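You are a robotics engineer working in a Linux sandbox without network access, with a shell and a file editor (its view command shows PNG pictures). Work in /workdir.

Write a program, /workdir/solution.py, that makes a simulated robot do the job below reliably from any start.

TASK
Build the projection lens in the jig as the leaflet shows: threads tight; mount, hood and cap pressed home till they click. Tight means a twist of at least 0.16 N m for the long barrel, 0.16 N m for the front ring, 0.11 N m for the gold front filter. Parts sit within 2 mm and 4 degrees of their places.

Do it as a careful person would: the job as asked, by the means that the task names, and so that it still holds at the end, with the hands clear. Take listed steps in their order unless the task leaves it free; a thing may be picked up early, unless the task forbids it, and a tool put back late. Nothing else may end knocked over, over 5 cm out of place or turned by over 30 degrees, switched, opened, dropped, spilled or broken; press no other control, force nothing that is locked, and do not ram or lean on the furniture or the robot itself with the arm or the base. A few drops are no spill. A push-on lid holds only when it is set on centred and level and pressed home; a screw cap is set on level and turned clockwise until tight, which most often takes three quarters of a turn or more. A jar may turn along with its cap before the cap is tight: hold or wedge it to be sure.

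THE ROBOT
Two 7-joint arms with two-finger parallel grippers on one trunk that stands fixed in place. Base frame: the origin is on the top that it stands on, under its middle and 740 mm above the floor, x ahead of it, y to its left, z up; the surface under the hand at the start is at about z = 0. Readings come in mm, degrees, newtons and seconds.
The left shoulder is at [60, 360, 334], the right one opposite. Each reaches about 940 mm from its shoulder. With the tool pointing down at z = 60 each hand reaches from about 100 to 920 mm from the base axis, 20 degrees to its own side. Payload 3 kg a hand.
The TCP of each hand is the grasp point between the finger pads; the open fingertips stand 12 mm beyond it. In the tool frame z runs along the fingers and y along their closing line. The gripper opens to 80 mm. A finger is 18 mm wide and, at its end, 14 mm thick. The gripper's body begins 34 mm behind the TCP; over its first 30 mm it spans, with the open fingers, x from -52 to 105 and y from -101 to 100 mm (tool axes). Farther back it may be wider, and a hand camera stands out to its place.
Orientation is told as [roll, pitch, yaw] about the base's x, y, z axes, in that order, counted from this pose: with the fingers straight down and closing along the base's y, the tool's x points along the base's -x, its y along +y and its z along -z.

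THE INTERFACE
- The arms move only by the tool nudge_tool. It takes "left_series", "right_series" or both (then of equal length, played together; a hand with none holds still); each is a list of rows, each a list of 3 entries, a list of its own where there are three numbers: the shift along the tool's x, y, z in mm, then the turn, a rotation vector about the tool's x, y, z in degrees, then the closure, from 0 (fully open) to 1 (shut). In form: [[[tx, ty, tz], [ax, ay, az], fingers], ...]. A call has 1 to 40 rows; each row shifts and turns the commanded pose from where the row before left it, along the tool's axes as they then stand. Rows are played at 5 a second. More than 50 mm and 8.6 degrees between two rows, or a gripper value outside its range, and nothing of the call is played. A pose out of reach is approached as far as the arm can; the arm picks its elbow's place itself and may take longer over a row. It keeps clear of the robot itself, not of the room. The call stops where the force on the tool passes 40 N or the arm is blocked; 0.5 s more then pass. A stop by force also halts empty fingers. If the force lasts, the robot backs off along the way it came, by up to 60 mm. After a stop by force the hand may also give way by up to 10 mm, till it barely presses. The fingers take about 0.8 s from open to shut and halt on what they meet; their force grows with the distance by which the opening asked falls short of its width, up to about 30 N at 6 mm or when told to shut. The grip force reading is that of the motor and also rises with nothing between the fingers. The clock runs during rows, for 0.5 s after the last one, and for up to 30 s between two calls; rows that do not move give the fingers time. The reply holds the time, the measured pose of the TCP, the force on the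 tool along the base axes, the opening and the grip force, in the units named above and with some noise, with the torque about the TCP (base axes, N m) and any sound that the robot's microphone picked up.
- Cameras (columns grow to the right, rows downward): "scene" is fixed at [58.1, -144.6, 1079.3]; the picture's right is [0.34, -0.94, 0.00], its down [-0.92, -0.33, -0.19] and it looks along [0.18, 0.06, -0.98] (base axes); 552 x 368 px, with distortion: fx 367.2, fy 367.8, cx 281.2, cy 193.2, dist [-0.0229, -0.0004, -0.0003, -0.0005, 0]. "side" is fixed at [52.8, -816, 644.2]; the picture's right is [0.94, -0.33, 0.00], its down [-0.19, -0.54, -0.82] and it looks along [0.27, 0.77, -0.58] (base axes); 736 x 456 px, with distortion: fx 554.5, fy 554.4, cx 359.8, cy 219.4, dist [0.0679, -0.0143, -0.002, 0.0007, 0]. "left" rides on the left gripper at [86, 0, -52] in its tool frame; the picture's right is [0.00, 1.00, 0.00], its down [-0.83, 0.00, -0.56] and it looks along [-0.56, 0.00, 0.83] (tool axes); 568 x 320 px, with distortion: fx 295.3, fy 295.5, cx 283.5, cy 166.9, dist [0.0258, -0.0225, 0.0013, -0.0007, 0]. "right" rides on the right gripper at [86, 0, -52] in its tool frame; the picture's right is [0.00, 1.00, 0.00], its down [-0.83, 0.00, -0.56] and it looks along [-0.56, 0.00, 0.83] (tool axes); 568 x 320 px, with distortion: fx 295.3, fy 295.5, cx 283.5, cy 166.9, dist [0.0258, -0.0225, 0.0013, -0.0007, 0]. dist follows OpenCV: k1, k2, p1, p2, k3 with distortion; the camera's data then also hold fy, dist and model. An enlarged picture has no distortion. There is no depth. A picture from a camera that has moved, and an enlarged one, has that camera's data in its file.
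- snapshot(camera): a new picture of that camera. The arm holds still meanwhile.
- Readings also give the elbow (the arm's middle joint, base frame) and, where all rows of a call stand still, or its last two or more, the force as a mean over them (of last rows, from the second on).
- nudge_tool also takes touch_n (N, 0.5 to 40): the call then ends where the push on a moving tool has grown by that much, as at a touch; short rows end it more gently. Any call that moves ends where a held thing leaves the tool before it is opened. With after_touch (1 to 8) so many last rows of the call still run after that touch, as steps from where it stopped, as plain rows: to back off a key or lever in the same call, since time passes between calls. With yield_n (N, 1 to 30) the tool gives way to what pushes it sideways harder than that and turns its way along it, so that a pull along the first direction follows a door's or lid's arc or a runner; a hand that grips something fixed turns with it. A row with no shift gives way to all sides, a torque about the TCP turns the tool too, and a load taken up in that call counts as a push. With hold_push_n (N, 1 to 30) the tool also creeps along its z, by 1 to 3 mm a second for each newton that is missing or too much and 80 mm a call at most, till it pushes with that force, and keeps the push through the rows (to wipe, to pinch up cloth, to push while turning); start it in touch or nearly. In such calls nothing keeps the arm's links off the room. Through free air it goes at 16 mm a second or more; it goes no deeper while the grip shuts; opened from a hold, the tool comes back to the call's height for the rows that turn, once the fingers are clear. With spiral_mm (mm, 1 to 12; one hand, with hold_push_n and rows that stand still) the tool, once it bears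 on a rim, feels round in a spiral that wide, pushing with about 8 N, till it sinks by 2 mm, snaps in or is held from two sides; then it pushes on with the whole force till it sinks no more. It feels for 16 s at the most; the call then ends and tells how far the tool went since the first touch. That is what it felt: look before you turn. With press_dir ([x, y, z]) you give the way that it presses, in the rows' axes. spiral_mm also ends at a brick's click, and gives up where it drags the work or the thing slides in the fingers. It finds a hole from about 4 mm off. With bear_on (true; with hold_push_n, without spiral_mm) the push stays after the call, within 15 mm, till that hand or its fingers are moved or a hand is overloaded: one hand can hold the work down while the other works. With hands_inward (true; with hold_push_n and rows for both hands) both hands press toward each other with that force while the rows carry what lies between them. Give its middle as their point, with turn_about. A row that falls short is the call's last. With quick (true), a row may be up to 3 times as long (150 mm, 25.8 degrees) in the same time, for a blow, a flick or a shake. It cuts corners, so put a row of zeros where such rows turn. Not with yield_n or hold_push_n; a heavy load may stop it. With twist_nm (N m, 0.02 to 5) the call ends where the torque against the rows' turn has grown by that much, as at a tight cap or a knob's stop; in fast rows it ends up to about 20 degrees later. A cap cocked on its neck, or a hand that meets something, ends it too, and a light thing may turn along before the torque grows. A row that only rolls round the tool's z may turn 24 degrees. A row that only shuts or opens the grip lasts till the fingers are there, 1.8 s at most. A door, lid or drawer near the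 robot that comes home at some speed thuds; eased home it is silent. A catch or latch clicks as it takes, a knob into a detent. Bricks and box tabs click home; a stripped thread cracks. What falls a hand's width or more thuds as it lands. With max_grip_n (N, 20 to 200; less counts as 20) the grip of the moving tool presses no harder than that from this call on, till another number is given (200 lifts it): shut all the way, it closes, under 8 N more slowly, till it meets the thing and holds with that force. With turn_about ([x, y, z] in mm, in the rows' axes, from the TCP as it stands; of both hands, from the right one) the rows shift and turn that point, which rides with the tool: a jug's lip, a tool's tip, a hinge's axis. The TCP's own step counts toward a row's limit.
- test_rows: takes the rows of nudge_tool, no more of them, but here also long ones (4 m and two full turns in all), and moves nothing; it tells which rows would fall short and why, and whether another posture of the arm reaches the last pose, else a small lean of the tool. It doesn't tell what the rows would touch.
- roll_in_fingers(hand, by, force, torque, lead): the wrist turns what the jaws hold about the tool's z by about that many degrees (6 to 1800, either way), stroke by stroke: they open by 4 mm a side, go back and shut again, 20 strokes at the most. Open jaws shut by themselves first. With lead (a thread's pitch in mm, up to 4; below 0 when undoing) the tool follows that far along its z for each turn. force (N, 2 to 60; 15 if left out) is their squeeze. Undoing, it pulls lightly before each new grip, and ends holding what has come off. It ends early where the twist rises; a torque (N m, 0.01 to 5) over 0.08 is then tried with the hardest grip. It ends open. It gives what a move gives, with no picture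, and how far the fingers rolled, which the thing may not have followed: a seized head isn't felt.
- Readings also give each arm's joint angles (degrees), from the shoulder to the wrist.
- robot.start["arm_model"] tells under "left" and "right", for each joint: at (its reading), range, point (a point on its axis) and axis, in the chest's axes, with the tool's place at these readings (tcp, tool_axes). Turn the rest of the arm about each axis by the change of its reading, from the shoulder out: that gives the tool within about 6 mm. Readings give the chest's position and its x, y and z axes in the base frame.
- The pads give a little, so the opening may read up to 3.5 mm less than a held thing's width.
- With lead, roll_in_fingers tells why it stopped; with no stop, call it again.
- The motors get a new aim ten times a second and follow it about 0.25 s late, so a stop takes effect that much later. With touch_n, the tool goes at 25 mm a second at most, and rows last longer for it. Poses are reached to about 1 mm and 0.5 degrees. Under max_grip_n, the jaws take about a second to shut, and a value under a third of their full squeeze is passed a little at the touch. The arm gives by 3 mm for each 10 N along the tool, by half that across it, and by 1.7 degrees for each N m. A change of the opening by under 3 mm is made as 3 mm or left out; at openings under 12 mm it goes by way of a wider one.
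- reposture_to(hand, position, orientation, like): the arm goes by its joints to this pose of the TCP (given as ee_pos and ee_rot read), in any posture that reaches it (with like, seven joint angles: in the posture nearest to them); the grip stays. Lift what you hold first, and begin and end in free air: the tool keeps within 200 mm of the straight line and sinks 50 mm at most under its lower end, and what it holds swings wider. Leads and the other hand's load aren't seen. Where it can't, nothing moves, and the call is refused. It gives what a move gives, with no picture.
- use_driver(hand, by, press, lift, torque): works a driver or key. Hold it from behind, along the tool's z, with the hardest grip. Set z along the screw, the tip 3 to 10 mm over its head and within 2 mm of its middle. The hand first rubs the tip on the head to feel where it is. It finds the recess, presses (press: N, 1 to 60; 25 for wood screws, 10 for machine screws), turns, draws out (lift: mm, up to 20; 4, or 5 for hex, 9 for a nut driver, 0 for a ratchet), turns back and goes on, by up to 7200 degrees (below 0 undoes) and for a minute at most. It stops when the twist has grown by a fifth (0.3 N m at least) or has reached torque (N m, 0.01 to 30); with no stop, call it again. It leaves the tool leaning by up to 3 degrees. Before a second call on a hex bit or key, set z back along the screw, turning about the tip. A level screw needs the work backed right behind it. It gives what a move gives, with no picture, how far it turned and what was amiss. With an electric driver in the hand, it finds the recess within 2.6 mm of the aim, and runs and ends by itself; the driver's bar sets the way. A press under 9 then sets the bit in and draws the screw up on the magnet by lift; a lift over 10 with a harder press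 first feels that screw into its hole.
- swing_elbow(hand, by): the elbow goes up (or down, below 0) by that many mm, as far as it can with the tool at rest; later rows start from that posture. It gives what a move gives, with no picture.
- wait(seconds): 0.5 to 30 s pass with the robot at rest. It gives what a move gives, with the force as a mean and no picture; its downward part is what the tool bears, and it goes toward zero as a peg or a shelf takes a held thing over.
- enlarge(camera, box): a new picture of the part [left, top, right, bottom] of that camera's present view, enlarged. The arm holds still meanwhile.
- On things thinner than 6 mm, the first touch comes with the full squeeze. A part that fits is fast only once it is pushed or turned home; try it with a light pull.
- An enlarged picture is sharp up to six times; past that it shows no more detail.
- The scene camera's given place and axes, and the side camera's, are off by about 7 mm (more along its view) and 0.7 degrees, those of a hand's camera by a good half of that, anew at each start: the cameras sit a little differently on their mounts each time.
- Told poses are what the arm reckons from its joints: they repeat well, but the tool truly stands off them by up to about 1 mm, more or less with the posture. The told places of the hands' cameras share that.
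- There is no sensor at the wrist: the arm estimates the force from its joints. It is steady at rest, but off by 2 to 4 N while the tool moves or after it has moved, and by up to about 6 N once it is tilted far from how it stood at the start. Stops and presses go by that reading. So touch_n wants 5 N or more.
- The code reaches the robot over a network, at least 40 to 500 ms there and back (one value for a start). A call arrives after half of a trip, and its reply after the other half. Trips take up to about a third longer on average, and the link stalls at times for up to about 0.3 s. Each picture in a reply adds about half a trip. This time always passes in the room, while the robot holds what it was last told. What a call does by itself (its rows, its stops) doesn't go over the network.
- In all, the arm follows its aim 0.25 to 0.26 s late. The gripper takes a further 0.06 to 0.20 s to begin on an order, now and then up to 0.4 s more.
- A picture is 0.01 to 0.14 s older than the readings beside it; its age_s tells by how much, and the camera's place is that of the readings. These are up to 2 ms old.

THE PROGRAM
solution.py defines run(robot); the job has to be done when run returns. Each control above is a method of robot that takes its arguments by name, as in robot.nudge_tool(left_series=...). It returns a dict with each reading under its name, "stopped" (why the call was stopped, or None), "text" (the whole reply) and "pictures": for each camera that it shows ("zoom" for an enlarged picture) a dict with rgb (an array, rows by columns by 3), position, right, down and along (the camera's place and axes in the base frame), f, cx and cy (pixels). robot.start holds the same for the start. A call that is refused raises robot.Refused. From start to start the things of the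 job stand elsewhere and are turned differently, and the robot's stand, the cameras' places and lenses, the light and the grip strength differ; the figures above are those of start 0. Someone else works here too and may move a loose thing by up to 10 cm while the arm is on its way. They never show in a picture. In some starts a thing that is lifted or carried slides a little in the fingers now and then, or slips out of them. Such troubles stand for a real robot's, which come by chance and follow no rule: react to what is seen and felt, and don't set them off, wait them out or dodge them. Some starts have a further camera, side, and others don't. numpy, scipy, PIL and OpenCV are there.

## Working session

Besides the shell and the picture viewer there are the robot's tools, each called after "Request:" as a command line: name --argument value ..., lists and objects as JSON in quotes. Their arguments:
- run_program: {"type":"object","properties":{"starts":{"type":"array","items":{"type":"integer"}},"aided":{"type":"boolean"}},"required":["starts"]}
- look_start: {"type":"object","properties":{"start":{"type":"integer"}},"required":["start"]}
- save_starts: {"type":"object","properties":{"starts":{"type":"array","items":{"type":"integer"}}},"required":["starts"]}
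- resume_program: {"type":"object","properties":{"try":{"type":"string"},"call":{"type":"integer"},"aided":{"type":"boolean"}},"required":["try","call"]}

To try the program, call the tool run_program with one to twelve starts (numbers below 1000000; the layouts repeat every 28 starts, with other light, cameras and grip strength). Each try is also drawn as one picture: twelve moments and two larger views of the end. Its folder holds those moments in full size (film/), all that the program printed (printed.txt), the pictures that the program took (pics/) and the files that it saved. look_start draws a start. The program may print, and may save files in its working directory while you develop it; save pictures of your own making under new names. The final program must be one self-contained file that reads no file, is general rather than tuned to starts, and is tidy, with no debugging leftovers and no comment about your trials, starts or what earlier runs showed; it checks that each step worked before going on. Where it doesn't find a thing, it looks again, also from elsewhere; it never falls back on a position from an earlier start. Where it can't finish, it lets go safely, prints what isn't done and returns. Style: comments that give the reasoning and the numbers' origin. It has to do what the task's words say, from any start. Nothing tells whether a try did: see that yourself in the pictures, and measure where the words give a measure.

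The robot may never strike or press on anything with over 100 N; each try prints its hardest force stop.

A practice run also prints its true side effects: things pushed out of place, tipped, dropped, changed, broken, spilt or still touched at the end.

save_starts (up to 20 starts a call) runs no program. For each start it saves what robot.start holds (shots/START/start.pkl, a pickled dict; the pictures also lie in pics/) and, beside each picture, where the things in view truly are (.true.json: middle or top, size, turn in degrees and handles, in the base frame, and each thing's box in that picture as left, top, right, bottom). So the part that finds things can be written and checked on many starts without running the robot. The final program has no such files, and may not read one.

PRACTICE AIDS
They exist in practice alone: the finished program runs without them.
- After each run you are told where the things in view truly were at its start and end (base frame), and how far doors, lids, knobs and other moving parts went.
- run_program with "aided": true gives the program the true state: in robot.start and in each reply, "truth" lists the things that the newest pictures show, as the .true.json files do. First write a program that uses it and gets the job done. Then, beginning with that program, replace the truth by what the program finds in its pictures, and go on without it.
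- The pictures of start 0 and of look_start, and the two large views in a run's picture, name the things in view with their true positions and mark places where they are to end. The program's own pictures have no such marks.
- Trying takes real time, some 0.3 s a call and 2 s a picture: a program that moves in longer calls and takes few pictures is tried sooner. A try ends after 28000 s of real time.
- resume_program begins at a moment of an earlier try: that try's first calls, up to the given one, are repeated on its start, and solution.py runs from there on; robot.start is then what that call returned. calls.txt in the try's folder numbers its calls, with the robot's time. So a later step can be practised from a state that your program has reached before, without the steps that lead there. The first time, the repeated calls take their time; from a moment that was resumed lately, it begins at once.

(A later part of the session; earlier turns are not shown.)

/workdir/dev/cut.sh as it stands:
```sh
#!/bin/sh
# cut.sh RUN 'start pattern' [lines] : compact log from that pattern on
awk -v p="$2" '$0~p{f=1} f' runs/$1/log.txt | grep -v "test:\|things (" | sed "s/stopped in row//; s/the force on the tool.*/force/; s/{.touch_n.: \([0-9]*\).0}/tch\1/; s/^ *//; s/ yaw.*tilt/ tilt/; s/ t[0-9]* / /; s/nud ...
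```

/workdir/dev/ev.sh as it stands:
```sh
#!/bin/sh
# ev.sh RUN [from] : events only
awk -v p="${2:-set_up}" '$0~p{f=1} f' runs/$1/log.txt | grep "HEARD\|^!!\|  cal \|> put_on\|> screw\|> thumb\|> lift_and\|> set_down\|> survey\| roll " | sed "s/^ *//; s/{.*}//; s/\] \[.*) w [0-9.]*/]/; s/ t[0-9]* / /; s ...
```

```bash
cd /workdir; cat dev/p3_vision.py dev/p4_survey.py
```

```text
# --------------------------------------------------------------------------- pictures

# The hand camera by its data sheet. This only serves for aiming; each picture brings its own figures.
CAMERA_SIZE, CAMERA_CENTRE, CAMERA_F = np.array([568.0, 320.0]), np.array([283.5, 166.9]), 295.3


class Picture:
    """An enlarged picture (these have no distortion) and the camera that took it. The camera's place is worked
    out from the tool's pose: the place told with a picture differs from that by about 1 mm, too much for these fits."""

    def __init__(self, data, at, axes, lens, screens=()):
        self.rgb = data["rgb"].astype(np.float32)
        self.size = np.array(self.rgb.shape[1::-1])
        self.f, self.centre = data["f"], np.array([data["cx"], data["cy"]])
        self.told_place, self.told_axes = at + axes @ CAMERA_AT, axes @ CAMERA_AXES
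        self.slopes = {}
        self.correct(lens)
        self.clear = np.ones(self.rgb.shape[:2], np.uint8)      # where nothing screens the view
        for screen in screens:
            cv2.fillConvexPoly(self.clear, cv2.convexHull(self.pixel(screen).astype(np.int32)), 0)

    def correct(self, lens):
        """lens: the camera's shift (mm) and turn (degrees) from its told place, in its own axes."""
        self.place = self.told_place + self.told_axes @ lens[:3]
        self.axes = self.told_axes @ Rotation.from_rotvec(lens[3:], degrees=True).as_matrix()

    def pixel(self, points):
        q = (np.asarray(points, float) - self.place) @ self.axes
        return self.centre + self.f * q[..., :2] / np.maximum(q[..., 2:], 1.0)

    def on_plane(self, pixels, z):
        flat = (np.asarray(pixels, float) - self.centre) / self.f
        ray = np.concatenate([flat, np.ones(flat.shape[:-1] + (1,))], -1) @ self.axes.T
        return self.place + ray * (z - self.place[2]) / np.minimum(ray[..., 2:], -1e-3)

    def scale(self, point):
        """Pixels per mm at that point."""
        return self.f / max(1.0, (np.asarray(point) - self.place) @ self.axes[:, 2])

    def shows(self, pixels):
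        """Which of these pixels lie in the picture and are not screened."""
        inside = np.clip(pixels, 2, self.size - 3)
        return (inside == pixels).all(-1) & (self.clear[inside[..., 1].astype(int), inside[..., 0].astype(int)] > 0)

    def sample(self, pixels, image=None):
        image = self.rgb if image is None else image
        flat = pixels.reshape(-1, 2).astype(np.float32)
        rows = np.resize(flat, (math.ceil(len(flat) / 1024), 1024, 2))
        values = cv2.remap(image, rows, None, cv2.INTER_LINEAR, borderMode=cv2.BORDER_REPLICATE)
        return values.reshape(-1, *image.shape[2:])[:len(flat)].reshape(pixels.shape[:-1] + image.shape[2:])

    def tone(self):
        """Colours on a log scale, on which shade and colour cast only add a constant."""
        return np.log(cv2.GaussianBlur(self.rgb, (0, 0), 0.8) + 12)

    def mat(self):
        """Which pixels have about the hue of the blue mat. It is the commonest bluish hue in any view of the table."""
        hue = self.tone[..., [0, 2]] - self.tone[..., [1]]
        bluish = hue[..., 1] - hue[..., 0] > 0.22
        return np.linalg.norm(hue - np.median(hue[bluish], 0), axis=-1) < 0.12 if bluish.any() else bluish

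    def foreign(self):
        """How unlike the mat around it each pixel is, in hue or brightness. Above 1 it is not the mat."""
        weight = cv2.GaussianBlur(self.mat.astype(np.float32), (0, 0), 14)
        off = self.tone - cv2.GaussianBlur(self.tone * self.mat[..., None], (0, 0), 14) / (weight[..., None] + 1e-6)
        bright = off.mean(-1)
        unlike = np.hypot(np.linalg.norm(off - bright[..., None], axis=-1) / 0.11, bright / 0.55)
        return np.where(weight > 0.03, np.minimum(unlike, 3), 3).astype(np.float32)

    def mat_tone(self):
        return np.median(self.tone[self.mat], 0) if self.mat.any() else np.zeros(3)

    def colour(self, points):
        """The colour at these points, in the terms of the table of parts; NaN where they are not seen."""
        pixels = self.pixel(points)
        tone = self.sample(pixels, self.tone) - self.mat_tone
        colour = np.concatenate([tone.mean(-1, keepdims=True), tone[..., [0, 2]] - tone[..., [1]]], -1)
        return np.where(self.shows(pixels)[..., None], colour, np.nan)

    def slope(self, points, tangents, blur):
        """Change of each colour across the edges through these points; zero outside the picture. It is taken
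        on a log scale, so that shade and colour cast matter little, and times the blur, so that a step reads
        alike at any blur."""
        if blur not in self.slopes:
            smooth = cv2.GaussianBlur(np.log(self.rgb + 25), (0, 0), blur)
            self.slopes[blur] = [cv2.Sobel(smooth, cv2.CV_32F, *order) * (blur / 8) for order in ((1, 0), (0, 1))]
        pixels = self.pixel(points)
        along = self.pixel(points + 0.1 * tangents) - pixels
        along /= np.linalg.norm(along, axis=-1, keepdims=True) + 1e-9
        across, down = (self.sample(pixels, image) for image in self.slopes[blur])
        return (across * along[..., 1:] - down * along[..., :1]) * self.shows(pixels)[..., None]

    def edge(self, points, tangents, blur):
        """From 0 toward 1: how clearly an edge runs there. It levels off, so that no glint outweighs a faint rim."""
        strength = np.linalg.norm(self.slope(points, tangents, blur), axis=-1)
        return strength / (strength + 0.04)


def photo(arm, around=None, half=None, screens=()):
    """A picture from the hand's camera: its whole view, or enlarged to show half mm round a point.
    screens: the points of solids that may stand in the way, besides the fingers."""
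    middle, reach = CAMERA_SIZE / 2, CAMERA_SIZE / 2
    if around is not None:
        seen = ((around - arm.at) @ arm.axes - CAMERA_AT) @ CAMERA_AXES
        reach = reach * np.clip(half * CAMERA_F / seen[2] / reach[1], 1 / 6, 1)        # no more detail past six times
        middle = np.clip(CAMERA_CENTRE + CAMERA_F * seen[:2] / seen[2], reach, CAMERA_SIZE - reach)
    reply = arm.robot.enlarge(camera=arm.name, box=[int(edge) for edge in (*(middle - reach), *(middle + reach))])
    fingers = (arm.at + finger_points(arm.width) @ arm.axes.T).reshape(2, -1, 3)
    return Picture(reply["pictures"]["zoom"], arm.at, arm.axes, arm.lens, [*fingers, *screens])


def climb(score, start, steps, spans=1, rounds=8):
    """The best parameters near start, on a lattice of these steps that reaches so many of them either way.
    score takes many sets of parameters at once."""
    spans = np.broadcast_to(spans, len(start)).astype(int) * (np.array(steps) != 0)
    moves = np.stack(np.meshgrid(*(np.arange(-span, span + 1) for span in spans)), -1).reshape(-1, len(start))
    moves = moves[np.argsort(np.linalg.norm(moves, axis=1))] * steps
    for _ in range(rounds):
        scores = score(start + moves)
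        start = start + moves[scores.argmax()]
        if scores.argmax() == 0:
            break
    return start, scores.max()


def circle(radius, z, count):
    """Points and tangents of a circle around the z axis."""
    angle = np.arange(count) * 2 * math.pi / count
    out = np.stack([np.cos(angle), np.sin(angle), 0 * angle], 1)
    return radius * out + [0, 0, z], np.cross([0, 0, 1.0], out)


def square(half, z, count):
    """Points and tangents on the four sides of a square, short of its corners, and their outward normals."""
    out = np.repeat([[1.0, 0, 0], [0, 1, 0], [-1, 0, 0], [0, -1, 0]], count, 0)
    tangents = np.cross([0, 0, 1.0], out)
    return half * (out + np.tile(np.linspace(-0.8, 0.8, count), 4)[:, None] * tangents) + [0, 0, z], tangents, out


# --------------------------------------------------------------------------- fitting shapes to a picture

def carried(points, poses):
    """Points of a shape at each of many poses (x, y, z, yaw)."""
    return points @ about_z(poses[:, 3]).transpose(0, 2, 1) + poses[:, None, :3]


def edge_score(picture, points, tangents, blur):
    def score(poses):
        return picture.edge(carried(points, poses), carried(tangents, poses * [0, 0, 0, 1]), blur).mean(1)
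    return score


def unlikeness(colours, wanted):
    """0 for the wanted colour, 1 for another or none. Brightness counts less, since metal and shade vary it."""
    off = np.linalg.norm((colours - wanted) / [1.3, 0.45, 0.45], axis=-1)
    return np.minimum(np.nan_to_num(off, nan=1.0), 1.0)


def outline(part, eye):
    """The edges that a camera sees on a part; eye is the camera's place in the part's own axes."""
    if part is LYING_BARREL:
        half, axis = BARREL.height / 2, np.array([0, 0, part.grip])
        facing = math.atan2(eye[2] - axis[2], eye[1])
        grazing = math.acos(min(1.0, TUBE_RADIUS / math.hypot(eye[1], eye[2] - axis[2])))
        along, arc = np.linspace(FLANGE_LENGTH - half, half, 24), facing + np.linspace(-1.1, 1.1, 16)
        pieces = [(along, TUBE_RADIUS, np.full(24, facing + side * grazing), True) for side in (-1, 1)]
        pieces += [(np.full(16, at), radius, arc, False) for at, radius in
                   ((-half, BARREL.radius), (half - BAND_LENGTH, TUBE_RADIUS), (half, TUBE_RADIUS))]
        dip = Rotation.from_euler("y", BARREL_DIP, degrees=True).as_matrix()
        points = np.vstack([np.c_[at, r * np.cos(angle), r * np.sin(angle)] for at, r, angle, _ in pieces])
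        tangents = np.vstack([np.tile([1.0, 0, 0], (len(at), 1)) if straight else np.c_[0 * at, -np.sin(angle), np.cos(angle)]
                              for at, _, angle, straight in pieces])
        return points @ dip.T + axis, tangents @ dip.T
    shapes = [circle(radius, z, 48) for radius, z in part.rims]
    if part is MOUNT:
        shapes.append(square(MOUNT_HALF, MOUNT_PLATE, 24)[:2])
    elif 25 < part.height < 50:     # the near side of its foot tells a tall part from a lower, wider one
        points, tangents = circle(part.radius, 0.7, 144)
        near = points[:, :2] @ eye[:2] > part.radius * max(part.radius, 0.5 * np.linalg.norm(eye[:2]))
        shapes.append((points[near], tangents[near]))
    return tuple(map(np.vstack, zip(*shapes)))


def patches(part):
    """Points on a part's faces, and their colours."""
    if part is LYING_BARREL:
        def strip(alongs):
            return np.array([(u, v, part.grip + math.sqrt(TUBE_RADIUS ** 2 - v * v)) for u in alongs for v in (-14, -7, 0, 7, 14)])
        return [(strip((-42, -30, -18)), BLACK), (strip((0, 15, 29)), BLACK), (strip((39, 44)), SILVER)]
    return [(circle(radius, z, 24)[0], colour) for radius, z, colour in part.paint]


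def fit(picture, part, near, reach, turn=180.0):
    """The pose (x, y, z, yaw) of a part, at most reach mm and turn degrees from near, and how clear its edges are."""
    pose = np.array(near, float)
    turns = part is LYING_BARREL or part is MOUNT
    if part is LYING_BARREL and turn > 10:
        # Edges alone cannot tell its ends apart; the black tube and the silver band can.
        def painted(poses):
            return -sum(unlikeness(picture.colour(carried(points, poses)), colour).mean(1) for points, colour in patches(part))
        pose = climb(painted, pose, (5, 5, 0, 10), (reach // 5, reach // 5, 0, turn // 10), rounds=1)[0]
        reach = turn = 6
    points, tangents = outline(part, (picture.place - pose[:3]) @ about_z(pose[3]))
    blur = round(min(4.0, max(1.0, 0.8 * picture.scale(pose[:3]))))
    rough = edge_score(picture, points[::2], tangents[::2], blur)
    pose = climb(rough, pose, (1.3, 1.3, 0, 0), math.ceil(reach / 1.3), rounds=1)[0]
    if turns:
        pose = climb(rough, pose, (1, 1, 0, 2), (1, 1, 0, math.ceil(min(turn, 45) / 2)), rounds=2)[0]
    for blur, step in ((max(1.0, blur / 2), 0.45), (1.0, 0.15), (1.0, 0.06)):
        pose, score = climb(edge_score(picture, points, tangents, blur), pose, np.array([1, 1, 0, 2 * turns]) * step)
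    return pose, score


def misfit(picture, part, pose, score):
    """How badly a fitted part agrees with the picture, by its edges and its colours. A true one has well under 1."""
    colours = [unlikeness(picture.colour(carried(points, pose[None])[0]), colour) for points, colour in patches(part)]
    return (1 - score) + 1.5 * np.mean([np.median(off) for off in colours])


def fit_jig(picture, near, reach):
    """The jig's pose in this one picture, at most reach mm from near, from the rims of the pale frame round its pocket."""
    outer, inner = square(FRAME_OUTER, FRAME_TOP, 20), square(FRAME_INNER, FRAME_TOP, 20)
    points, tangents, walls = (np.vstack([a, sign * b]) for a, b, sign in zip(outer, inner, (1, -1, -1)))
    points[:, 2] = FRAME_TOP
    # A wall that the camera sees may be lit or in shade. Only the rims that hide their walls are sure edges.
    sure = (((picture.place - near[:3]) @ about_z(near[3]) - points) * walls).sum(1) < 0

    def paler_inside(blur):
        def score(poses):
            step = picture.slope(carried(points[sure], poses), carried(tangents[sure], poses * [0, 0, 0, 1]), blur)[..., 0]
            return (step / (abs(step) + 0.04)).mean(1)
        return score

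    pose = near
    if reach > 2:
        pose = climb(paler_inside(4), pose, (1.5, 1.5, 4, 3), (reach / 1.5, reach / 1.5, 3, 1), rounds=1)[0]
        pose = climb(paler_inside(4), pose, (1.2, 1.2, 1.8, 1.2))[0]
    for blur, step in ((2, 0.4), (1.2, 0.15), (1.2, 0.05)):
        pose, score = climb(paler_inside(blur), pose, np.array([1, 1, 1.5, 1]) * step)
    return pose, score


def calibrate(pictures, near):
    """How the camera sits on the hand (see Picture) and where the jig stands as this arm reckons, from views of
    the jig from several sides: only the true mounting makes them all agree. Also the remaining error, in mm."""
    def errors(guess, views):
        lens, jig, scale = guess[:6], guess[6:10], guess[10]
        found = [0.02 * lens[:3], 0.2 * lens[3:], [30 * scale, 0.6 * jig[2]]]      # all are known to be small
        for picture, place, side in views:
            picture.correct(lens)
            off = (jig[:3] + [0, 0, FRAME_TOP] - picture.place) @ picture.axes - place * (1 + scale)
            ray = place / np.linalg.norm(place)
            found += [off - 0.6 * ray * (off @ ray), [0.7 * wrap(bearing(picture.axes @ side) - jig[3])]]  # depth is vaguer
        return np.concatenate(found)

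    guess = np.r_[np.zeros(6), near, 0]
    for reach in (15, 2):           # the second round starts from the first one's result, which glints cannot lead astray
        for picture in pictures:
            picture.correct(guess[:6])
        fits = [(picture, *fit_jig(picture, guess[6:10], reach)) for picture in pictures]
        clear = max(0.4, 0.8 * max(score for _, _, score in fits))
        views = [(picture, (pose[:3] + [0, 0, FRAME_TOP] - picture.place) @ picture.axes, np.r_[unit(pose[3]), 0] @ picture.axes)
                 for picture, pose, score in fits if score > clear]
        if len(views) < 4:
            return np.zeros(6), near, math.inf
        best = least_squares(errors, guess, loss="soft_l1", f_scale=0.3, args=(views,))
        guess = best.x
    return guess[:6], guess[6:10], math.sqrt(np.mean(best.fun ** 2))


# --------------------------------------------------------------------------- the table seen from above

STEP = 2.0                      # mm for each cell of the plan
PLAN = np.stack(np.meshgrid(np.arange(-100, 860, STEP), np.arange(-760, 761, STEP), indexing="ij"), -1)


def plan_of(picture, z):
    """Which cells of the plan, at that height, the picture shows, and which of them are not mat."""
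    pixels = picture.pixel(np.dstack([PLAN, np.full(PLAN.shape[:2], z)]))
    seen = picture.shows(pixels)
    return seen, seen & (picture.sample(pixels, picture.foreign) > 1)


def on_plan(plan, xy):
    cells = np.clip(np.rint((xy - PLAN[0, 0]) / STEP).astype(int), 0, np.array(plan.shape) - 1)
    return plan[cells[..., 0], cells[..., 1]]


def blobs(picture):
    """Middle and half width of each patch that stands out from the mat and is seen whole."""
    seen, solid = plan_of(picture, 10.0)
    solid = cv2.morphologyEx(solid.astype(np.uint8), cv2.MORPH_CLOSE, np.ones((3, 3))) > 0
    holes = ndimage.label(~solid)[0]
    solid |= np.bincount(holes.ravel())[holes] * STEP ** 2 < 3000       # the mat shows through the rings
    depth = cv2.GaussianBlur(ndimage.distance_transform_edt(solid | ~seen) * STEP, (0, 0), 1.5)
    in_view = ndimage.distance_transform_edt(seen) * STEP
    peaks = (depth == ndimage.maximum_filter(depth, 15)) & (depth > 8) & (depth < 70) & (in_view > depth + 6)
    found = []
    for half, xy in sorted(zip(depth[peaks], PLAN[peaks]), key=lambda peak: -peak[0]):
        # Much of the ground round a loose thing is mat; that rules out the leaflet and the robot's own body.
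        around = on_plan(seen & ~solid, xy + circle(1.45 * half + 10, 0, 48)[0][:, :2])
        if around.mean() > 0.45 and all(np.linalg.norm(xy - other) > max(42, 1.3 * size) for other, size in found):
            found.append((xy, half))
    return found


def furniture(overviews):
    """The table's corners, the leaflet's foot (x, y, z, yaw) and the rough pose of the jig, or None for the jig."""
    seen, solid = np.sum([plan_of(picture, 0.0) for picture in overviews], 0)
    share = np.where(seen > 0, solid / np.maximum(seen, 1), 0.5)
    pieces = ndimage.label(ndimage.binary_opening(share < 0.4, iterations=3))[0]
    table = np.percentile(PLAN[pieces == np.bincount(pieces.ravel())[1:].argmax() + 1], (0.3, 99.7), axis=0)

    def contrast(inside, outside):
        return lambda poses: (on_plan(share, carried(inside, poses)[..., :2]).mean(1)
                              - on_plan(share, carried(outside, poses)[..., :2]).mean(1))

    # The leaflet leans back, so only the strip at its foot lies where the plan shows it.
    foot = np.linspace(-1, 1, 41)[:, None] * [0, LEAFLET_WIDTH / 2 - 6, 0]
    ends = np.array([[x, side * (LEAFLET_WIDTH / 2 + y), 0] for x in (6, 14) for y in (8, 16, 30, 45) for side in (-1, 1)])
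    edge = contrast(foot + [7, 0, 0], np.vstack([foot - [7, 0, 0], ends]))
    leaflet = climb(edge, np.array([table[1, 0] - 200, 0, 0, 0]), (8, 12, 0, 2.5), (18, 30, 0, 5), rounds=1)[0]
    leaflet = climb(edge, leaflet, (2, 2, 0, 0.5), 3)[0]

    large = [xy for picture in overviews for xy, half in blobs(picture) if 0.8 < half / JIG_PLATE[0] < 1.2]
    if not large:
        return table, leaflet, None
    rim = square(1, 0, 14)[0]
    plate = contrast(rim * np.r_[JIG_PLATE - 5, 0], rim * np.r_[JIG_PLATE + 5, 0])
    return table, leaflet, climb(plate, np.r_[np.median(large, 0), 0, 0], (3, 3, 0, 3), (5, 5, 0, 30), rounds=1)[0]


class Thing:
    """A loose part on the table, or, with no part, a patch that fits none and is only kept clear of."""

    def __init__(self, part, pose):
        self.part, self.pose = part, pose
        self.top = part.height if part else LYING_BARREL.height

    def hull(self):
        """Points all round it."""
        if self.part is LYING_BARREL:
            points = box_points(np.array([-0.5, 0.5]) * BARREL.height, (-BARREL.radius, BARREL.radius), (0, self.top), 18)
        else:
            points = np.vstack([circle(self.part.radius, z, 16)[0] for z in np.linspace(0, self.top, 2 + int(self.top // 20))])
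            if self.part is MOUNT:
                points = np.vstack([points, box_points((-MOUNT_HALF, MOUNT_HALF), (-MOUNT_HALF, MOUNT_HALF), (0, MOUNT_PLATE), 18)])
        return carried(points, self.pose[None])[0]

    def outside(self, xy):
        """How far these places lie outside its outline."""
        local = abs((xy - self.pose[:2]) @ about_z(self.pose[3])[:2, :2])
        if self.part is LYING_BARREL:
            return (local - [BARREL.height / 2, BARREL.radius]).max(-1)
        if self.part is MOUNT:
            return local.max(-1) - MOUNT_HALF
        return np.linalg.norm(local, axis=-1) - (self.part.radius if self.part else TOWER_RADIUS)


def identify(sightings, parts):
    """The things on the table. sightings: a close-up, the middle and the half width of each patch."""
    shapes = {part.name: part for part in parts}.values()
    guesses = []
    for picture, xy, half in sightings:
        for part in itertools.chain(shapes, [LYING_BARREL] * (BARREL in parts)):
            if -9 < half - part.radius < 14:
                # A patch's middle is that of the outline, which lies at half the part's height.
                middle = picture.on_plane(picture.pixel([*xy, 10.0]), part.height / 2)
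                pose, score = fit(picture, part, np.r_[middle[:2], 0, 0], 45 if part is LYING_BARREL else 14)
                guesses.append((misfit(picture, part, pose, score), Thing(part, pose)))
    things, wanted = [], [part.name for part in parts]
    for cost, thing in sorted(guesses, key=lambda guess: guess[0]):
        if cost < 1 and thing.part.name in wanted and all(other.outside(thing.pose[:2]) > 10 for other in things):
            things.append(thing)
            wanted.remove(thing.part.name)
    for _, xy, _ in sightings:
        if all(thing.outside(xy) > 0.6 * thing.top for thing in things):
            things.append(Thing(None, np.r_[xy, 0, 0]))
    return things
```

```bash
cd /workdir; dev/ev.sh 046_start118; dev/cut.sh 046_start118 '> lower lens hood' 110 170
```

```text
cal (-1.43 0.96 -8.76 -0.08 0.05 -0.12) [389.6 -120.4 -0.0 -0.3]|cal (-2.37 4.39 0.70 -0.07 0.61 0.34) [390.1 -120.0 -0.0 -0.1]|> survey
square mount|TH|#165 r [389.6 -120.9 42.5] snap
gold cell|!! take the gold cell is not where it was seen|!! put_on the gold cell is not where it was seen|> survey
gold cell
spacer ring
red cell
aperture stop
green cell
spacer ring
blue cell
long barrel|> set_down|> set_down|SCREW|#520 r roll [390.0 -120.3 97.1] 566.00 pop OFF|#521 r [389.9 -120.3 97.1] snap|#523 r roll [389.6 -120.2 97.7] 484.00 OFF|#526 r roll [389.9 -120.4 99.2] 1.00 TW|#529 r roll [389.9 -120.9 99.2] 2.00 TW
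aperture ring
orange trim ring
focus ring
front ring|SCREW|#606 r roll [389.7 -120.4 118.8] 190.00 pop OFF|#607 r [389.9 -120.2 119.0] snap|#609 r roll [389.3 -121.2 118.9] 310.00 pop OFF|#612 r roll [389.8 -120.2 118.2] 569.00 TW|#615 r roll [389.8 -120.3 118.7] 2.00 TW|#618 r roll [389.8 -120.1 118.7] 2.00 TW|LP|TH|LP|TH|LP|#698 r [389.9 -120.6 117.8] snap
gold front filter|SCREW|#720 r roll [389.9 -120.3 134.7] 681.00 TW|#723 r roll [390.0 -120.2 135.2] 2.00 TW|#726 r roll [390.1 -120.3 134.9] 2.00 TW
lens hood|TH|#753 r [390.5 -120.2 159.7] snap pop|LP|TH|LP|TH|LP|TH|LP|TH|LP|TH|LP|TH|LP|TH|LP|TH|!! fasten a catch does not click|
> lower lens hood
#739 r 16 [389.4 -119.8 171.7] [0.3 -0.1 97.2] F [-0.8 0.7 -2.2] T (-0.14 -0.11 0.20) w 58.20 
truth lens hood (390.00 -121.00 163.00) (149.00 178.00) tilt 1 rel [1.3 -0.5 8.7]
#741 r 3 [389.8 -119.7 157.4] [0.2 -0.1 97.2] F [0.0 0.5 -0.1] T (-0.31 0.03 0.33) w 58.20 
#742 r 16 tch5 [390.3 -120.0 143.2] [-0.2 -0.1 38.4] F [0.5 1.9 0.8] T (-0.17 0.04 0.13) w 58.20 16: force
#743 r 2 [390.3 -120.1 143.2] [-0.1 -0.1 38.4] F [0.2 1.6 -0.3] T (-0.16 0.01 0.13) w 74.10 
> inspect R lens hood 121.50
#744 r 3 [390.3 -120.5 189.3] [-0.1 -0.1 38.4] F [-0.4 0.5 -1.3] T (-0.06 -0.04 0.06) w 74.10 
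truth lens hood (390.00 -120.00 135.00) (121.00 149.00) tilt 0 rel [0.0 0.7 54.3]
fit lens hood [389.7 -120.6 121.5 -0.3] 0.78 misfit 0.92
< inspect True
> fasten lens hood
> thumb R lens hood
#746 r 2 [388.8 -119.6 169.8] [-0.1 -0.1 38.4] F [-1.0 0.1 -1.2] T (0.03 -0.18 0.22) w 74.10 
#747 r 2 [388.9 -119.7 169.9] [0.3 0.2 38.4] F [-1.8 0.6 -1.2] T (-0.14 -0.25 0.17) w 42.00 
#748 r 3 [390.0 -119.6 162.7] [0.3 0.2 38.4] F [-0.8 0.1 -2.7] T (-0.10 -0.11 0.10) w 42.00 
#749 r 1 [389.6 -120.3 161.2] [0.3 0.2 38.4] F [-1.2 -0.6 -1.0] T (-0.05 -0.22 0.04) w 42.00 
#750 r 1 [389.8 -120.2 161.1] [0.2 0.2 38.4] F [-1.6 -0.6 1.2] T (-0.05 -0.25 0.05) w 42.00 
#751 r 1 [390.5 -119.9 161.0] [0.2 0.2 38.4] F [-3.3 -0.7 7.5] T (-0.14 -0.21 0.03) w 42.00 
#752 r 1 [390.4 -120.1 160.9] [0.2 0.1 38.4] F [-2.1 -0.4 11.0] T (-0.10 -0.26 0.03) w 42.00 
#753 r 1 [390.5 -120.2 159.7] [0.2 0.2 38.4] F [-4.7 -3.0 12.9] T (-0.13 -0.23 -0.01) w 42.20 HEARD snap pop 
#754 r 1 [390.2 -120.1 159.6] [0.1 0.2 38.4] F [-4.8 -3.1 15.3] T (-0.25 -0.24 0.05) w 42.20 
#755 r 1 [390.7 -120.1 159.6] [0.2 0.2 38.4] F [-5.8 -2.8 18.7] T (-0.24 -0.12 0.06) w 42.20 
#756 r 1 [390.2 -120.1 159.5] [0.0 0.1 38.4] F [-5.0 -1.3 22.8] T (-0.22 0.06 0.12) w 42.20 
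#757 r 1 [390.7 -120.0 159.5] [0.1 0.1 38.4] F [-7.5 -4.4 27.8] T (-0.13 0.09 0.08) w 42.20 
#758 r 1 [390.6 -120.0 159.4] [0.1 0.0 38.4] F [-8.1 -4.5 30.9] T (-0.13 0.09 0.06) w 42.20 
#759 r 4 [390.2 -120.1 159.7] [0.1 0.2 38.4] F [-2.0 -1.4 3.3] T (-0.03 -0.02 0.14) w 42.20 
#760 r 2 [389.6 -120.9 169.1] [0.1 0.1 38.4] F [0.1 2.2 -0.9] T (-0.45 0.05 0.11) w 42.00 
#761 r 2 [389.7 -121.0 169.1] [0.1 0.1 38.4] F [0.0 2.3 -1.1] T (-0.45 0.04 0.13) w 74.10 
> lift_and_press R lens hood
#762 r 3 [389.7 -120.4 142.7] [0.1 0.2 38.4] F [-1.0 0.5 -0.9] T (-0.15 -0.24 0.17) w 74.10 
#763 r 2 [389.8 -120.5 142.7] [0.2 0.1 38.4] F [-0.5 0.1 -0.7] T (-0.14 -0.19 0.16) w 57.50 
#764 r 1 [389.3 -120.6 142.9] [0.2 0.2 38.4] F [0.0 0.3 -6.7] T (-0.19 -0.11 0.24) w 57.50 
#765 r 1 [389.5 -120.6 144.4] [0.2 0.1 38.4] F [-0.2 1.1 -6.7] T (-0.18 -0.12 0.11) w 57.50 
#766 r 1 [389.2 -120.7 144.9] [0.2 0.1 38.4] F [0.2 1.0 -7.2] T (-0.20 -0.10 0.11) w 57.50 
#767 r 1 [389.0 -120.7 146.3] [0.2 0.1 38.4] F [-0.3 0.7 -7.2] T (-0.14 -0.24 0.14) w 57.50 
#768 r 1 [389.5 -120.2 143.9] [0.2 0.2 38.4] F [-0.3 -0.1 -2.3] T (-0.12 -0.21 0.21) w 57.50 
#769 r 1 [389.9 -120.0 143.8] [0.2 0.3 38.4] F [-1.4 -0.6 5.2] T (-0.12 -0.15 0.24) w 57.50 
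#770 r 1 [390.3 -120.1 143.5] [0.2 0.4 38.4] F [-1.4 -0.1 8.6] T (-0.26 -0.01 0.31) w 57.50 
#771 r 1 [389.4 -120.7 142.6] [0.2 0.2 38.4] F [-2.5 -1.7 9.2] T (-0.13 -0.09 0.34) w 57.50 
#772 r 1 [389.7 -120.7 142.6] [0.2 0.2 38.3] F [-5.8 -2.2 14.5] T (-0.11 0.07 0.34) w 57.50 
#773 r 1 [389.7 -120.6 142.5] [0.2 0.2 38.3] F [-7.2 -2.6 20.7] T (-0.20 0.12 0.32) w 57.50 
#774 r 3 [389.4 -120.6 142.6] [0.1 0.1 38.4] F [-0.4 0.2 0.0] T (-0.10 -0.06 0.32) w 57.50 
#775 r 2 [389.4 -120.6 142.6] [0.1 0.1 38.4] F [0.0 0.4 -0.1] T (-0.19 -0.12 0.31) w 74.50 
> thumb R lens hood
#776 r 2 [389.5 -120.1 169.3] [0.1 0.0 38.4] F [1.1 -1.0 -2.0] T (-0.01 0.10 0.17) w 74.50 
#777 r 2 [389.6 -120.1 169.3] [0.1 0.1 38.4] F [1.0 -0.9 -2.0] T (-0.01 0.08 0.17) w 42.60 
#778 r 3 [390.1 -120.2 162.2] [0.1 0.1 38.4] F [-1.0 -1.1 -0.1] T (0.06 -0.02 0.11) w 42.60 
#779 r 1 [390.1 -120.2 161.3] [0.1 0.1 38.3] F [-0.9 0.4 0.1] T (-0.09 -0.06 0.12) w 42.60 
#780 r 1 [390.2 -120.1 160.0] [0.1 0.1 38.3] F [-0.9 0.1 -1.0] T (-0.13 -0.09 0.17) w 42.60 
#781 r 1 [390.3 -120.1 159.9] [0.1 0.1 38.4] F [-1.7 -0.4 1.7] T (-0.11 -0.07 0.18) w 42.60 
#782 r 1 [390.4 -120.0 159.9] [0.0 0.1 38.4] F [-4.4 -1.2 7.5] T (-0.16 -0.20 0.18) w 42.60 
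#783 r 1 [390.3 -120.1 159.8] [0.0 -0.1 38.3] F [-2.2 0.9 9.3] T (-0.22 -0.13 0.20) w 42.60 
#784 r 1 [390.4 -119.8 159.8] [0.0 0.0 38.3] F [-4.1 -1.4 13.1] T (-0.32 -0.21 0.17) w 42.60 
#785 r 1 [390.4 -119.9 159.7] [0.0 -0.1 38.3] F [-4.3 0.3 15.2] T (-0.27 -0.20 0.16) w 42.60 
#786 r 1 [390.6 -119.9 159.7] [0.0 -0.1 38.3] F [-6.6 -0.8 22.2] T (-0.28 -0.16 0.16) w 42.60 
#787 r 1 [390.7 -119.8 159.6] [0.0 -0.1 38.3] F [-7.7 -1.8 25.8] T (-0.33 -0.14 0.14) w 42.60 
#788 r 1 [390.5 -119.8 159.5] [0.1 -0.1 38.3] F [-8.9 -2.4 29.2] T (-0.32 -0.14 0.13) w 42.60 
#789 r 1 [390.7 -119.7 159.5] [0.1 0.0 38.3] F [-9.7 -3.0 32.4] T (-0.31 -0.11 0.13) w 42.60 
#790 r 1 [391.5 -119.6 159.8] [0.0 0.1 38.4] F [-2.1 0.5 3.1] T (-0.21 -0.13 0.08) w 42.60 1: force
#791 r 2 [391.1 -119.8 159.9] [0.0 -0.1 38.3] F [0.1 2.5 3.3] T (-0.20 -0.22 0.11) w 42.60 
#792 r 2 [388.5 -120.9 168.3] [0.1 0.1 38.4] F [0.5 -0.2 -1.3] T (-0.12 0.05 0.03) w 42.60 
#793 r 2 [388.6 -120.9 168.4] [0.1 0.1 38.4] F [0.5 -0.3 -1.4] T (-0.12 0.07 0.03) w 74.50 
> lift_and_press R lens hood
#794 r 3 [389.0 -119.8 143.5] [0.1 0.1 38.4] F [-0.7 0.8 -1.2] T (-0.18 -0.11 0.03) w 74.50 
#795 r 2 [389.5 -120.2 143.5] [0.2 0.0 38.3] F [0.0 0.5 -1.2] T (-0.20 -0.08 0.00) w 57.50 
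#796 r 1 [388.8 -120.4 144.0] [0.1 0.1 38.4] F [-1.0 1.3 -7.1] T (-0.22 -0.11 0.11) w 57.50 
#797 r 1 [389.0 -120.4 144.8] [0.1 0.0 38.3] F [0.1 0.3 -5.6] T (-0.03 -0.01 0.12) w 57.50 
#798 r 1 [388.7 -120.4 145.2] [0.1 0.0 38.4] F [0.5 0.6 -7.2] T (-0.05 0.06 0.11) w 57.50 
#799 r 1 [388.4 -120.3 146.8] [0.1 0.0 38.4] F [0.2 -1.2 -7.2] T (0.10 0.02 0.11) w 57.50 
#800 r 1 [389.5 -120.8 145.0] [0.2 0.0 38.3] F [0.0 -0.5 -1.8] T (-0.11 0.05 0.07) w 57.50 
#801 r 1 [389.7 -120.5 144.8] [0.2 0.1 38.4] F [-0.4 -0.2 4.3] T (-0.16 0.08 0.07) w 57.50 
#802 r 1 [390.0 -120.0 144.4] [0.1 0.2 38.4] F [-0.9 -0.6 7.8] T (-0.23 0.18 0.08) w 57.50 
#803 r 1 [389.5 -120.9 143.5] [0.3 0.1 38.4] F [-4.1 -2.5 9.6] T (0.01 0.17 0.22) w 57.50 
#804 r 1 [389.5 -120.9 143.5] [0.3 0.1 38.4] F [-4.5 -3.4 12.6] T (-0.06 0.18 0.23) w 57.50 
#805 r 1 [389.7 -120.9 143.5] [0.3 0.2 38.4] F [-5.8 -3.8 18.4] T (-0.03 0.18 0.23) w 57.50 
#806 r 3 [389.5 -120.9 143.6] [0.3 0.0 38.4] F [-1.1 -1.1 -0.6] T (-0.03 0.02 0.25) w 57.50 
#807 r 2 [389.4 -120.9 143.5] [-0.2 -0.2 38.4] F [-0.6 -1.2 -0.7] T (-0.01 -0.07 0.24) w 74.50 
> thumb R lens hood
#808 r 2 [389.3 -120.2 170.1] [-0.2 -0.3 38.4] F [-0.1 0.4 -2.8] T (-0.17 0.07 -0.02) w 74.50 
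#809 r 2 [389.3 -120.2 170.0] [-0.2 -0.3 38.4] F [-0.2 0.4 -2.7] T (-0.17 0.08 -0.03) w 42.60 
#810 r 3 [389.1 -120.9 162.2] [-0.1 -0.2 38.4] F [-2.3 -1.1 -1.8] T (-0.03 -0.12 -0.03) w 42.60 
#811 r 1 [388.8 -120.8 161.2] [-0.2 -0.2 38.4] F [-1.4 -1.6 -1.6] T (-0.01 -0.09 0.00) w 42.60 
#812 r 1 [389.0 -120.5 160.0] [-0.1 -0.2 38.4] F [-1.1 -1.0 -1.7] T (-0.12 -0.09 0.02) w 42.60 
#813 r 1 [389.1 -120.5 159.9] [-0.1 -0.2 38.4] F [-2.0 -1.0 1.4] T (-0.12 -0.11 0.02) w 42.60 
#814 r 1 [389.3 -120.3 159.8] [0.0 -0.2 38.4] F [-4.5 -2.4 8.3] T (-0.12 -0.03 0.04) w 42.60 
#815 r 1 [389.5 -120.3 159.8] [0.0 -0.2 38.4] F [-5.7 -3.0 12.1] T (-0.11 0.01 0.03) w 42.60 
#816 r 1 [390.4 -120.5 160.0] [0.2 0.0 38.4] F [-6.5 -2.5 16.0] T (-0.14 -0.04 0.04) w 42.60 
#817 r 1 [390.4 -120.4 159.9] [0.2 -0.1 38.4] F [-7.0 -2.4 19.7] T (-0.19 0.07 0.08) w 42.60 
#818 r 1 [390.3 -120.3 159.8] [0.1 -0.1 38.4] F [-8.1 -4.4 25.1] T (-0.23 0.08 0.06) w 42.60 
#819 r 1 [390.1 -120.4 159.7] [0.2 -0.1 38.3] F [-8.7 -3.0 28.0] T (-0.22 0.06 0.05) w 42.60 
#820 r 1 [390.7 -120.3 159.8] [0.3 -0.1 38.3] F [-9.2 -4.0 30.1] T (-0.16 0.14 0.01) w 42.60 
#821 r 1 [391.0 -120.2 159.9] [0.3 0.0 38.3] F [-1.0 0.6 0.8] T (-0.36 -0.10 0.27) w 42.60 1: force
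#822 r 2 [389.7 -120.8 159.9] [0.2 -0.1 38.4] F [-1.8 1.7 -0.9] T (-0.43 -0.29 0.25) w 42.60 
#823 r 2 [389.5 -120.2 169.1] [-0.4 0.0 38.3] F [-1.0 -0.7 -1.5] T (-0.23 -0.18 0.08) w 42.60 
#824 r 2 [389.5 -120.2 169.0] [-0.4 0.1 38.3] F [-1.0 -0.8 -1.5] T (-0.23 -0.18 0.09) w 74.50 
> lift_and_press R lens hood
#825 r 3 [389.1 -120.3 142.3] [0.0 0.0 38.4] F [-0.6 -0.1 -0.7] T (-0.07 -0.06 0.20) w 74.50 
#826 r 2 [389.5 -120.7 142.3] [0.1 -0.1 38.4] F [-0.1 -1.1 -0.1] T (0.03 0.03 0.14) w 57.50 
#827 r 1 [389.0 -120.7 142.5] [0.0 0.0 38.4] F [-0.5 -0.7 -6.1] T (0.01 0.01 0.15) w 57.50 
#828 r 1 [389.1 -120.7 144.6] [0.1 -0.1 38.3] F [0.3 0.8 -7.4] T (-0.19 0.10 0.11) w 57.50 
#829 r 1 [389.0 -120.7 145.1] [0.1 -0.1 38.4] F [0.7 1.3 -7.1] T (-0.21 0.16 0.10) w 57.50 
#830 r 1 [388.5 -120.8 146.2] [0.1 0.0 38.4] F [0.1 0.2 -6.6] T (-0.14 0.07 0.13) w 57.50 
#831 r 1 [389.2 -120.3 143.6] [0.1 -0.1 38.3] F [-0.1 -0.6 -0.1] T (-0.12 0.09 0.16) w 57.50 
#832 r 1 [389.2 -120.3 143.5] [0.1 -0.1 38.4] F [-0.4 -0.3 3.2] T (-0.17 0.09 0.16) w 57.50 
#833 r 1 [389.6 -120.3 143.3] [0.2 0.0 38.4] F [-2.3 -0.7 7.9] T (-0.18 0.03 0.21) w 57.50 
#834 r 1 [389.4 -120.7 142.4] [0.1 0.1 38.4] F [-4.8 -3.5 9.6] T (0.02 -0.12 0.22) w 57.50 
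#835 r 1 [389.5 -120.9 142.3] [0.2 0.0 38.4] F [-5.8 -3.0 13.0] T (-0.07 -0.02 0.20) w 57.50 
#836 r 1 [389.6 -120.9 142.3] [0.2 0.1 38.4] F [-7.3 -3.7 16.9] T (-0.08 -0.01 0.22) w 57.50 
#837 r 1 [389.7 -120.8 142.2] [0.2 0.0 38.4] F [-6.1 -5.0 22.5] T (-0.16 0.00 0.21) w 57.50 
```

```bash
cd /workdir; ls runs/046_start118 runs/046_start118/film | head -40; dev/cut.sh 046_start118 '#618 ' 90 130 | grep -v "w 42\|w 37\|w 38" | sed 's/ T (/ T(/' | awk '{print}' | cut -c1-110 | head -70
```

```text
runs/046_start118:
calls.txt
film
film.png
log.txt
pics
printed.txt
shots.pkl
solution.py

runs/046_start118/film:
00_0s.png
01_53s.png
02_95s.png
03_155s.png
04_222s.png
05_353s.png
06_484s.png
07_743s.png
08_871s.png
09_1098s.png
10_1333s.png
11_1572s.png
#618 r roll 0 by720 f6 q0.24 [389.8 -120.1 118.7] [0.0 0.1 77.1] F [-0.3 0.1 -2.2] T(-0.16 -0.08 0.04) w 68.70
#619 r 2 [389.8 -120.1 118.7] [0.0 0.1 77.1] F [-0.3 0.3 -2.2] T(-0.17 -0.09 0.04) w 68.70 
> lift_and_press R front ring
#620 r 2 [390.0 -120.0 117.9] [0.0 0.1 77.1] F [-1.3 0.0 -1.3] T(-0.15 -0.11 0.05) w 68.70 
#621 r 2 [390.0 -119.9 118.0] [0.0 0.1 77.1] F [-1.3 0.1 -1.2] T(-0.16 -0.12 0.04) w 54.40 
#622 r 1 [389.6 -120.3 118.2] [-0.1 0.0 77.0] F [-0.6 0.7 -7.1] T(-0.09 -0.20 0.01) w 54.40 
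#623 r 1 [389.8 -120.5 119.4] [-0.1 0.0 77.1] F [-0.5 0.1 -6.7] T(-0.07 -0.16 0.03) w 54.40 
#624 r 1 [389.2 -120.6 120.4] [0.0 0.1 77.0] F [-1.9 -0.4 -6.6] T(-0.10 -0.24 0.09) w 54.40 
#625 r 1 [389.1 -120.8 120.9] [0.0 0.1 77.1] F [-1.7 0.0 -6.4] T(-0.19 -0.26 0.09) w 54.40 
#626 r 1 [389.1 -121.0 122.6] [0.0 0.1 77.1] F [-0.6 -1.0 -6.1] T(-0.10 -0.06 0.09) w 54.40 
#627 r 1 [389.9 -120.4 117.9] [0.0 0.0 77.0] F [-0.3 0.5 -3.2] T(-0.24 0.01 0.18) w 54.40 
#628 r 1 [389.9 -120.3 117.9] [0.0 0.1 77.1] F [-0.6 0.3 -1.1] T(-0.16 -0.04 0.14) w 54.40 
#629 r 1 [390.0 -120.2 117.8] [0.1 0.1 77.1] F [-0.3 0.2 2.2] T(-0.26 0.09 0.16) w 54.40 
#630 r 1 [390.2 -120.3 117.7] [0.1 0.0 77.0] F [-1.6 0.1 7.8] T(-0.14 0.11 0.13) w 54.40 
#631 r 1 [390.6 -119.8 117.3] [0.3 0.2 77.0] F [-3.0 0.5 10.2] T(-0.25 0.11 0.14) w 54.40 
#632 r 1 [390.1 -120.1 116.5] [0.0 0.1 77.0] F [-2.0 -1.9 12.2] T(-0.11 0.21 0.15) w 54.40 
#633 r 1 [390.2 -120.2 116.5] [0.1 0.0 77.0] F [-3.5 -0.8 14.4] T(-0.09 0.22 0.12) w 54.40 
#634 r 1 [390.3 -120.1 116.5] [0.1 0.0 77.0] F [-6.0 -2.1 21.8] T(-0.11 0.26 0.12) w 54.40 
#635 r 3 [390.0 -120.3 116.6] [0.0 0.0 77.0] F [1.7 1.4 -0.8] T(0.03 0.19 0.16) w 54.40 
#636 r 2 [390.0 -120.3 116.6] [0.0 0.0 77.0] F [1.2 0.0 -0.6] T(-0.01 0.21 0.17) w 69.30 
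> thumb R front ring
#637 r 2 [389.6 -120.9 141.7] [0.0 0.0 77.1] F [-0.7 0.0 -2.7] T(-0.10 -0.02 0.07) w 69.30 
#650 r 1 [390.2 -120.3 131.0] [0.0 -0.2 76.8] F [-7.5 -7.0 32.8] T(-0.12 0.14 0.03) w 36.80 
#653 r 2 [389.7 -120.5 141.1] [0.0 0.0 77.1] F [-0.5 -1.1 -2.1] T(-0.06 -0.17 0.27) w 69.30 
> lift_and_press R front ring
#654 r 3 [389.2 -120.4 118.1] [0.0 0.0 77.1] F [-0.6 -1.6 -1.3] T(0.09 0.05 0.21) w 69.30 
#655 r 2 [389.6 -120.5 118.2] [0.2 0.0 77.0] F [0.0 -0.9 -1.4] T(0.03 0.06 0.19) w 54.20 
#656 r 1 [389.4 -120.6 118.2] [0.1 0.0 77.0] F [-0.2 -0.2 -4.3] T(0.00 0.05 0.21) w 54.20 
#657 r 1 [389.2 -120.7 119.7] [0.1 -0.1 77.0] F [-0.8 -0.5 -4.1] T(0.05 -0.08 0.24) w 54.20 
#658 r 1 [389.0 -120.8 120.2] [0.0 -0.1 77.0] F [-0.1 -0.5 -5.7] T(0.07 -0.07 0.20) w 54.20 
#659 r 1 [388.9 -120.9 121.7] [0.1 0.0 77.0] F [0.2 -1.0 -4.7] T(-0.03 -0.01 0.12) w 54.20 
#660 r 1 [389.5 -120.2 119.4] [0.1 0.0 77.1] F [-0.1 -2.1 0.4] T(-0.04 0.06 0.06) w 54.20 
#661 r 1 [389.7 -119.9 119.3] [0.2 0.0 77.0] F [0.1 -1.9 4.1] T(-0.06 0.16 0.06) w 54.20 
#662 r 1 [389.9 -120.2 119.3] [0.2 -0.1 77.0] F [0.1 -1.3 6.0] T(0.01 0.27 0.04) w 54.20 
#663 r 1 [389.7 -119.7 118.8] [0.1 -0.1 76.9] F [-0.4 -0.8 8.7] T(-0.15 0.13 0.10) w 54.20 
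#664 r 1 [389.6 -120.7 118.3] [0.4 -0.1 77.0] F [-3.3 -3.3 12.5] T(-0.04 0.38 0.17) w 54.20 
#665 r 1 [389.6 -120.7 118.2] [0.3 -0.1 77.0] F [-2.1 -5.6 16.7] T(-0.11 0.41 0.22) w 54.20 
#666 r 1 [389.7 -120.6 118.2] [0.4 -0.1 77.0] F [-5.7 -5.8 20.2] T(-0.15 0.42 0.20) w 54.20 
#667 r 1 [389.8 -120.6 118.2] [0.4 -0.1 77.0] F [-4.1 -6.8 22.6] T(-0.18 0.45 0.24) w 54.20 
#668 r 4 [389.3 -120.6 118.4] [0.2 -0.2 77.0] F [-0.5 -0.3 -1.4] T(0.00 -0.05 0.08) w 54.20 
#669 r 2 [389.2 -120.6 118.3] [0.2 -0.2 77.0] F [-0.7 0.2 -1.6] T(-0.13 -0.07 0.09) w 70.10 
> thumb R front ring
#670 r 2 [389.2 -120.5 141.5] [0.2 -0.2 77.0] F [-0.7 0.3 -1.6] T(-0.08 -0.08 0.04) w 70.10 
#687 r 2 [389.3 -120.6 141.1] [0.0 0.2 77.0] F [-0.7 1.0 0.7] T(-0.15 0.05 0.12) w 70.10 
> lift_and_press R front ring
#688 r 3 [389.7 -120.5 117.8] [0.0 0.2 77.0] F [-0.6 0.3 -3.2] T(-0.23 -0.16 0.25) w 70.10 
#689 r 2 [389.7 -120.4 117.8] [0.1 0.2 77.0] F [-0.5 0.8 -3.4] T(-0.21 -0.09 0.29) w 54.40 
#690 r 1 [389.3 -120.7 118.0] [0.0 0.2 77.0] F [-0.5 -0.5 -7.5] T(0.02 -0.06 0.21) w 54.40 
#691 r 1 [389.4 -120.6 118.9] [0.0 0.2 77.0] F [-1.5 -0.9 -5.1] T(0.04 -0.13 0.19) w 54.40 
#692 r 1 [389.4 -120.6 120.2] [0.0 0.2 77.0] F [-1.4 0.0 -5.8] T(-0.01 -0.12 0.18) w 54.40 
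#693 r 1 [389.0 -120.6 121.0] [0.0 0.2 77.0] F [-1.6 -0.1 -6.7] T(0.01 -0.13 0.19) w 54.40 
#694 r 1 [389.5 -120.5 118.9] [0.0 0.1 77.0] F [-1.0 -0.1 -2.8] T(-0.04 -0.06 0.09) w 54.40 
#695 r 1 [389.8 -120.3 118.8] [0.1 0.2 77.0] F [-1.5 -1.0 4.1] T(-0.09 0.08 0.07) w 54.40 
#696 r 1 [390.0 -120.4 118.7] [0.1 0.0 77.0] F [-1.6 0.0 6.5] T(-0.06 0.07 0.08) w 54.40 
#697 r 1 [389.9 -120.2 118.6] [-0.1 0.1 77.0] F [-1.3 -1.4 9.2] T(-0.06 0.00 0.09) w 54.40 
#698 r 1 [389.9 -120.6 117.8] [0.1 0.1 77.0] F [-3.6 -1.8 10.4] T(-0.09 0.05 0.13) w 54.40 HEARD snap 
#699 r 3 [389.7 -120.7 117.8] [0.0 0.1 77.0] F [-0.9 -0.4 -1.7] T(0.02 -0.09 0.11) w 54.40 
#700 r 2 [389.7 -120.6 117.8] [0.1 0.1 77.0] F [-1.4 0.2 -1.7] T(-0.04 -0.09 0.09) w 69.30 
> inspect R front ring 99
#701 r 3 [389.4 -120.9 160.0] [0.0 0.1 77.0] F [-1.1 0.8 -1.2] T(-0.19 -0.02 0.09) w 69.30 
```

```bash
cd /workdir; ls runs | tr '\n' ' '; for r in runs/04[0-5]*; do n=$(basename $r); if grep -q "lower lens hood\|> screw" $r/log.txt 2>/dev/null; then echo "== $n"; dev/ev.sh $n | grep -v "^cal\|^gold cell$\|^spacer ring$\|^red cell$\|^aperture stop$\|^green cell$\|^blue cell$" | sed 's/#[0-9]* [lr] //g; s/\[[^]]*\]//g; s/  */ /g' | cut -c1-330; fi; done
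```

```text
003_start0 004_start0 005_start0 006_start0 007_start0 008_start0 009_start0 010_start28 010_start33 010_start34 011_start33 012_start33 013_start33 014_start33 015_start33 016_start33 017_start33 018_start33 019_start33 020_start33 021_start33 022_start33 023_start33 024_start33 025_start33 026_start33 027_start33 028_start33 029_start33 030_start33 031_start33 032_start33 033_start33 034_start33 035_start33 036_start33 037_start33 038_start33 039_start100 039_start101 039_start102 039_start103 039_start104 039_start105 039_start106 039_start107 039_start108 039_start109 040_start110 041_start110 041_start111 041_start112 042_start111 042_start113 042_start114 042_start115 043_start110 043_start111 043_start112 043_start114 044_start116 044_start117 044_start118 044_start119 045_start116 045_start118 045_start119 045_start120 046_start118 == 043_start110
square mount|> set_down| snap
aperture stop|> set_down
long barrel|> set_down|> set_down| pop| snap|SCREW|roll 50.00 pop OFF|roll 40.00 OFF|roll 330.00 OFF|roll 120.00|roll 120.00|roll 120.00|roll 120.00|roll 120.00|roll 42.00 TW|!! screw the long barrel does not come tight|!! fasten the long barrel does not come tight|
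== 044_start116
square mount|TH| snap
gold cell|> set_down
long barrel|!! take the long barrel is not where it was seen|!! put_on the long barrel is not where it was seen|> survey
long barrel|> set_down|SCREW|roll 720.00|roll 334.00 TW|roll 1.00 OFF|roll 1.00 OFF|roll 1.00 TW|roll 2.00 TW
aperture ring
orange trim ring| pop|!! lower the orange trim ring catches 59.9 mm above its place|!! put_on the orange trim ring catches 59.9 mm above its place|> set_down|> survey
orange trim ring|LP| snap
focus ring| pop|LP|TH|LP|TH|LP|TH|LP|TH|LP|TH|LP|TH|LP|TH|LP|TH|!! fasten a catch does not click|
== 044_start117
square mount|TH| snap
long barrel|> set_down|SCREW|roll 31.00 pop OFF| snap|roll 720.00|roll 320.00 OFF|roll 2.00 pop TW|roll 2.00 TW|LP|TH|LP| snap
aperture ring| pop|LP|TH|LP|TH|LP|TH|LP| snap
orange trim ring| pop|LP| snap
focus ring
front ring|SCREW|roll 720.00|roll 351.00 TW|roll 2.00 pop TW|roll 2.00 TW|LP|TH|LP|TH|LP| snap
gold front filter|SCREW|roll 262.00 pop OFF|roll 446.00 TW|roll 2.00 TW|roll 2.00 TW|LP| snap
lens hood| pop|TH| snap|LP|TH|LP| snap
white cap|TH| snap|
== 044_start118
square mount|TH| snap
gold cell|!! take the gold cell is not where it was seen|!! put_on the gold cell is not where it was seen|> survey
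long barrel|> set_down|> set_down|SCREW|roll 41.00 pop OFF| snap|roll 720.00|roll 50.00 pop OFF| snap|roll 260.00 TW|roll 2.00 TW|roll 2.00 TW
aperture ring
orange trim ring|!! lower the orange trim ring catches 69.7 mm above its place|!! put_on the orange trim ring catches 69.7 mm above its place|> set_down|> survey
orange trim ring
focus ring|> set_down|!! set_down there is no free place for the focus ring|!! put_on there is no free place for the focus ring|> set_down|!! set_down there is no free place for the focus ring|!! withdraw there is no free place for the focus ring|
== 044_start119
square mount|!! lower the square mount catches 3.0 mm above its place|!! put_on the square mount catches 3.0 mm above its place|> set_down|> survey
square mount|TH| snap
long barrel|> set_down|> set_down|SCREW|roll 112.00 pop OFF| snap|roll 720.00|roll 228.00 pop OFF|roll 2.00 TW|roll 2.00 TW|LP| snap
aperture ring| pop|LP|TH|LP|TH|LP|TH|LP|TH|LP|TH|LP|TH|LP|TH|LP|TH|!! fasten a catch does not click|
```

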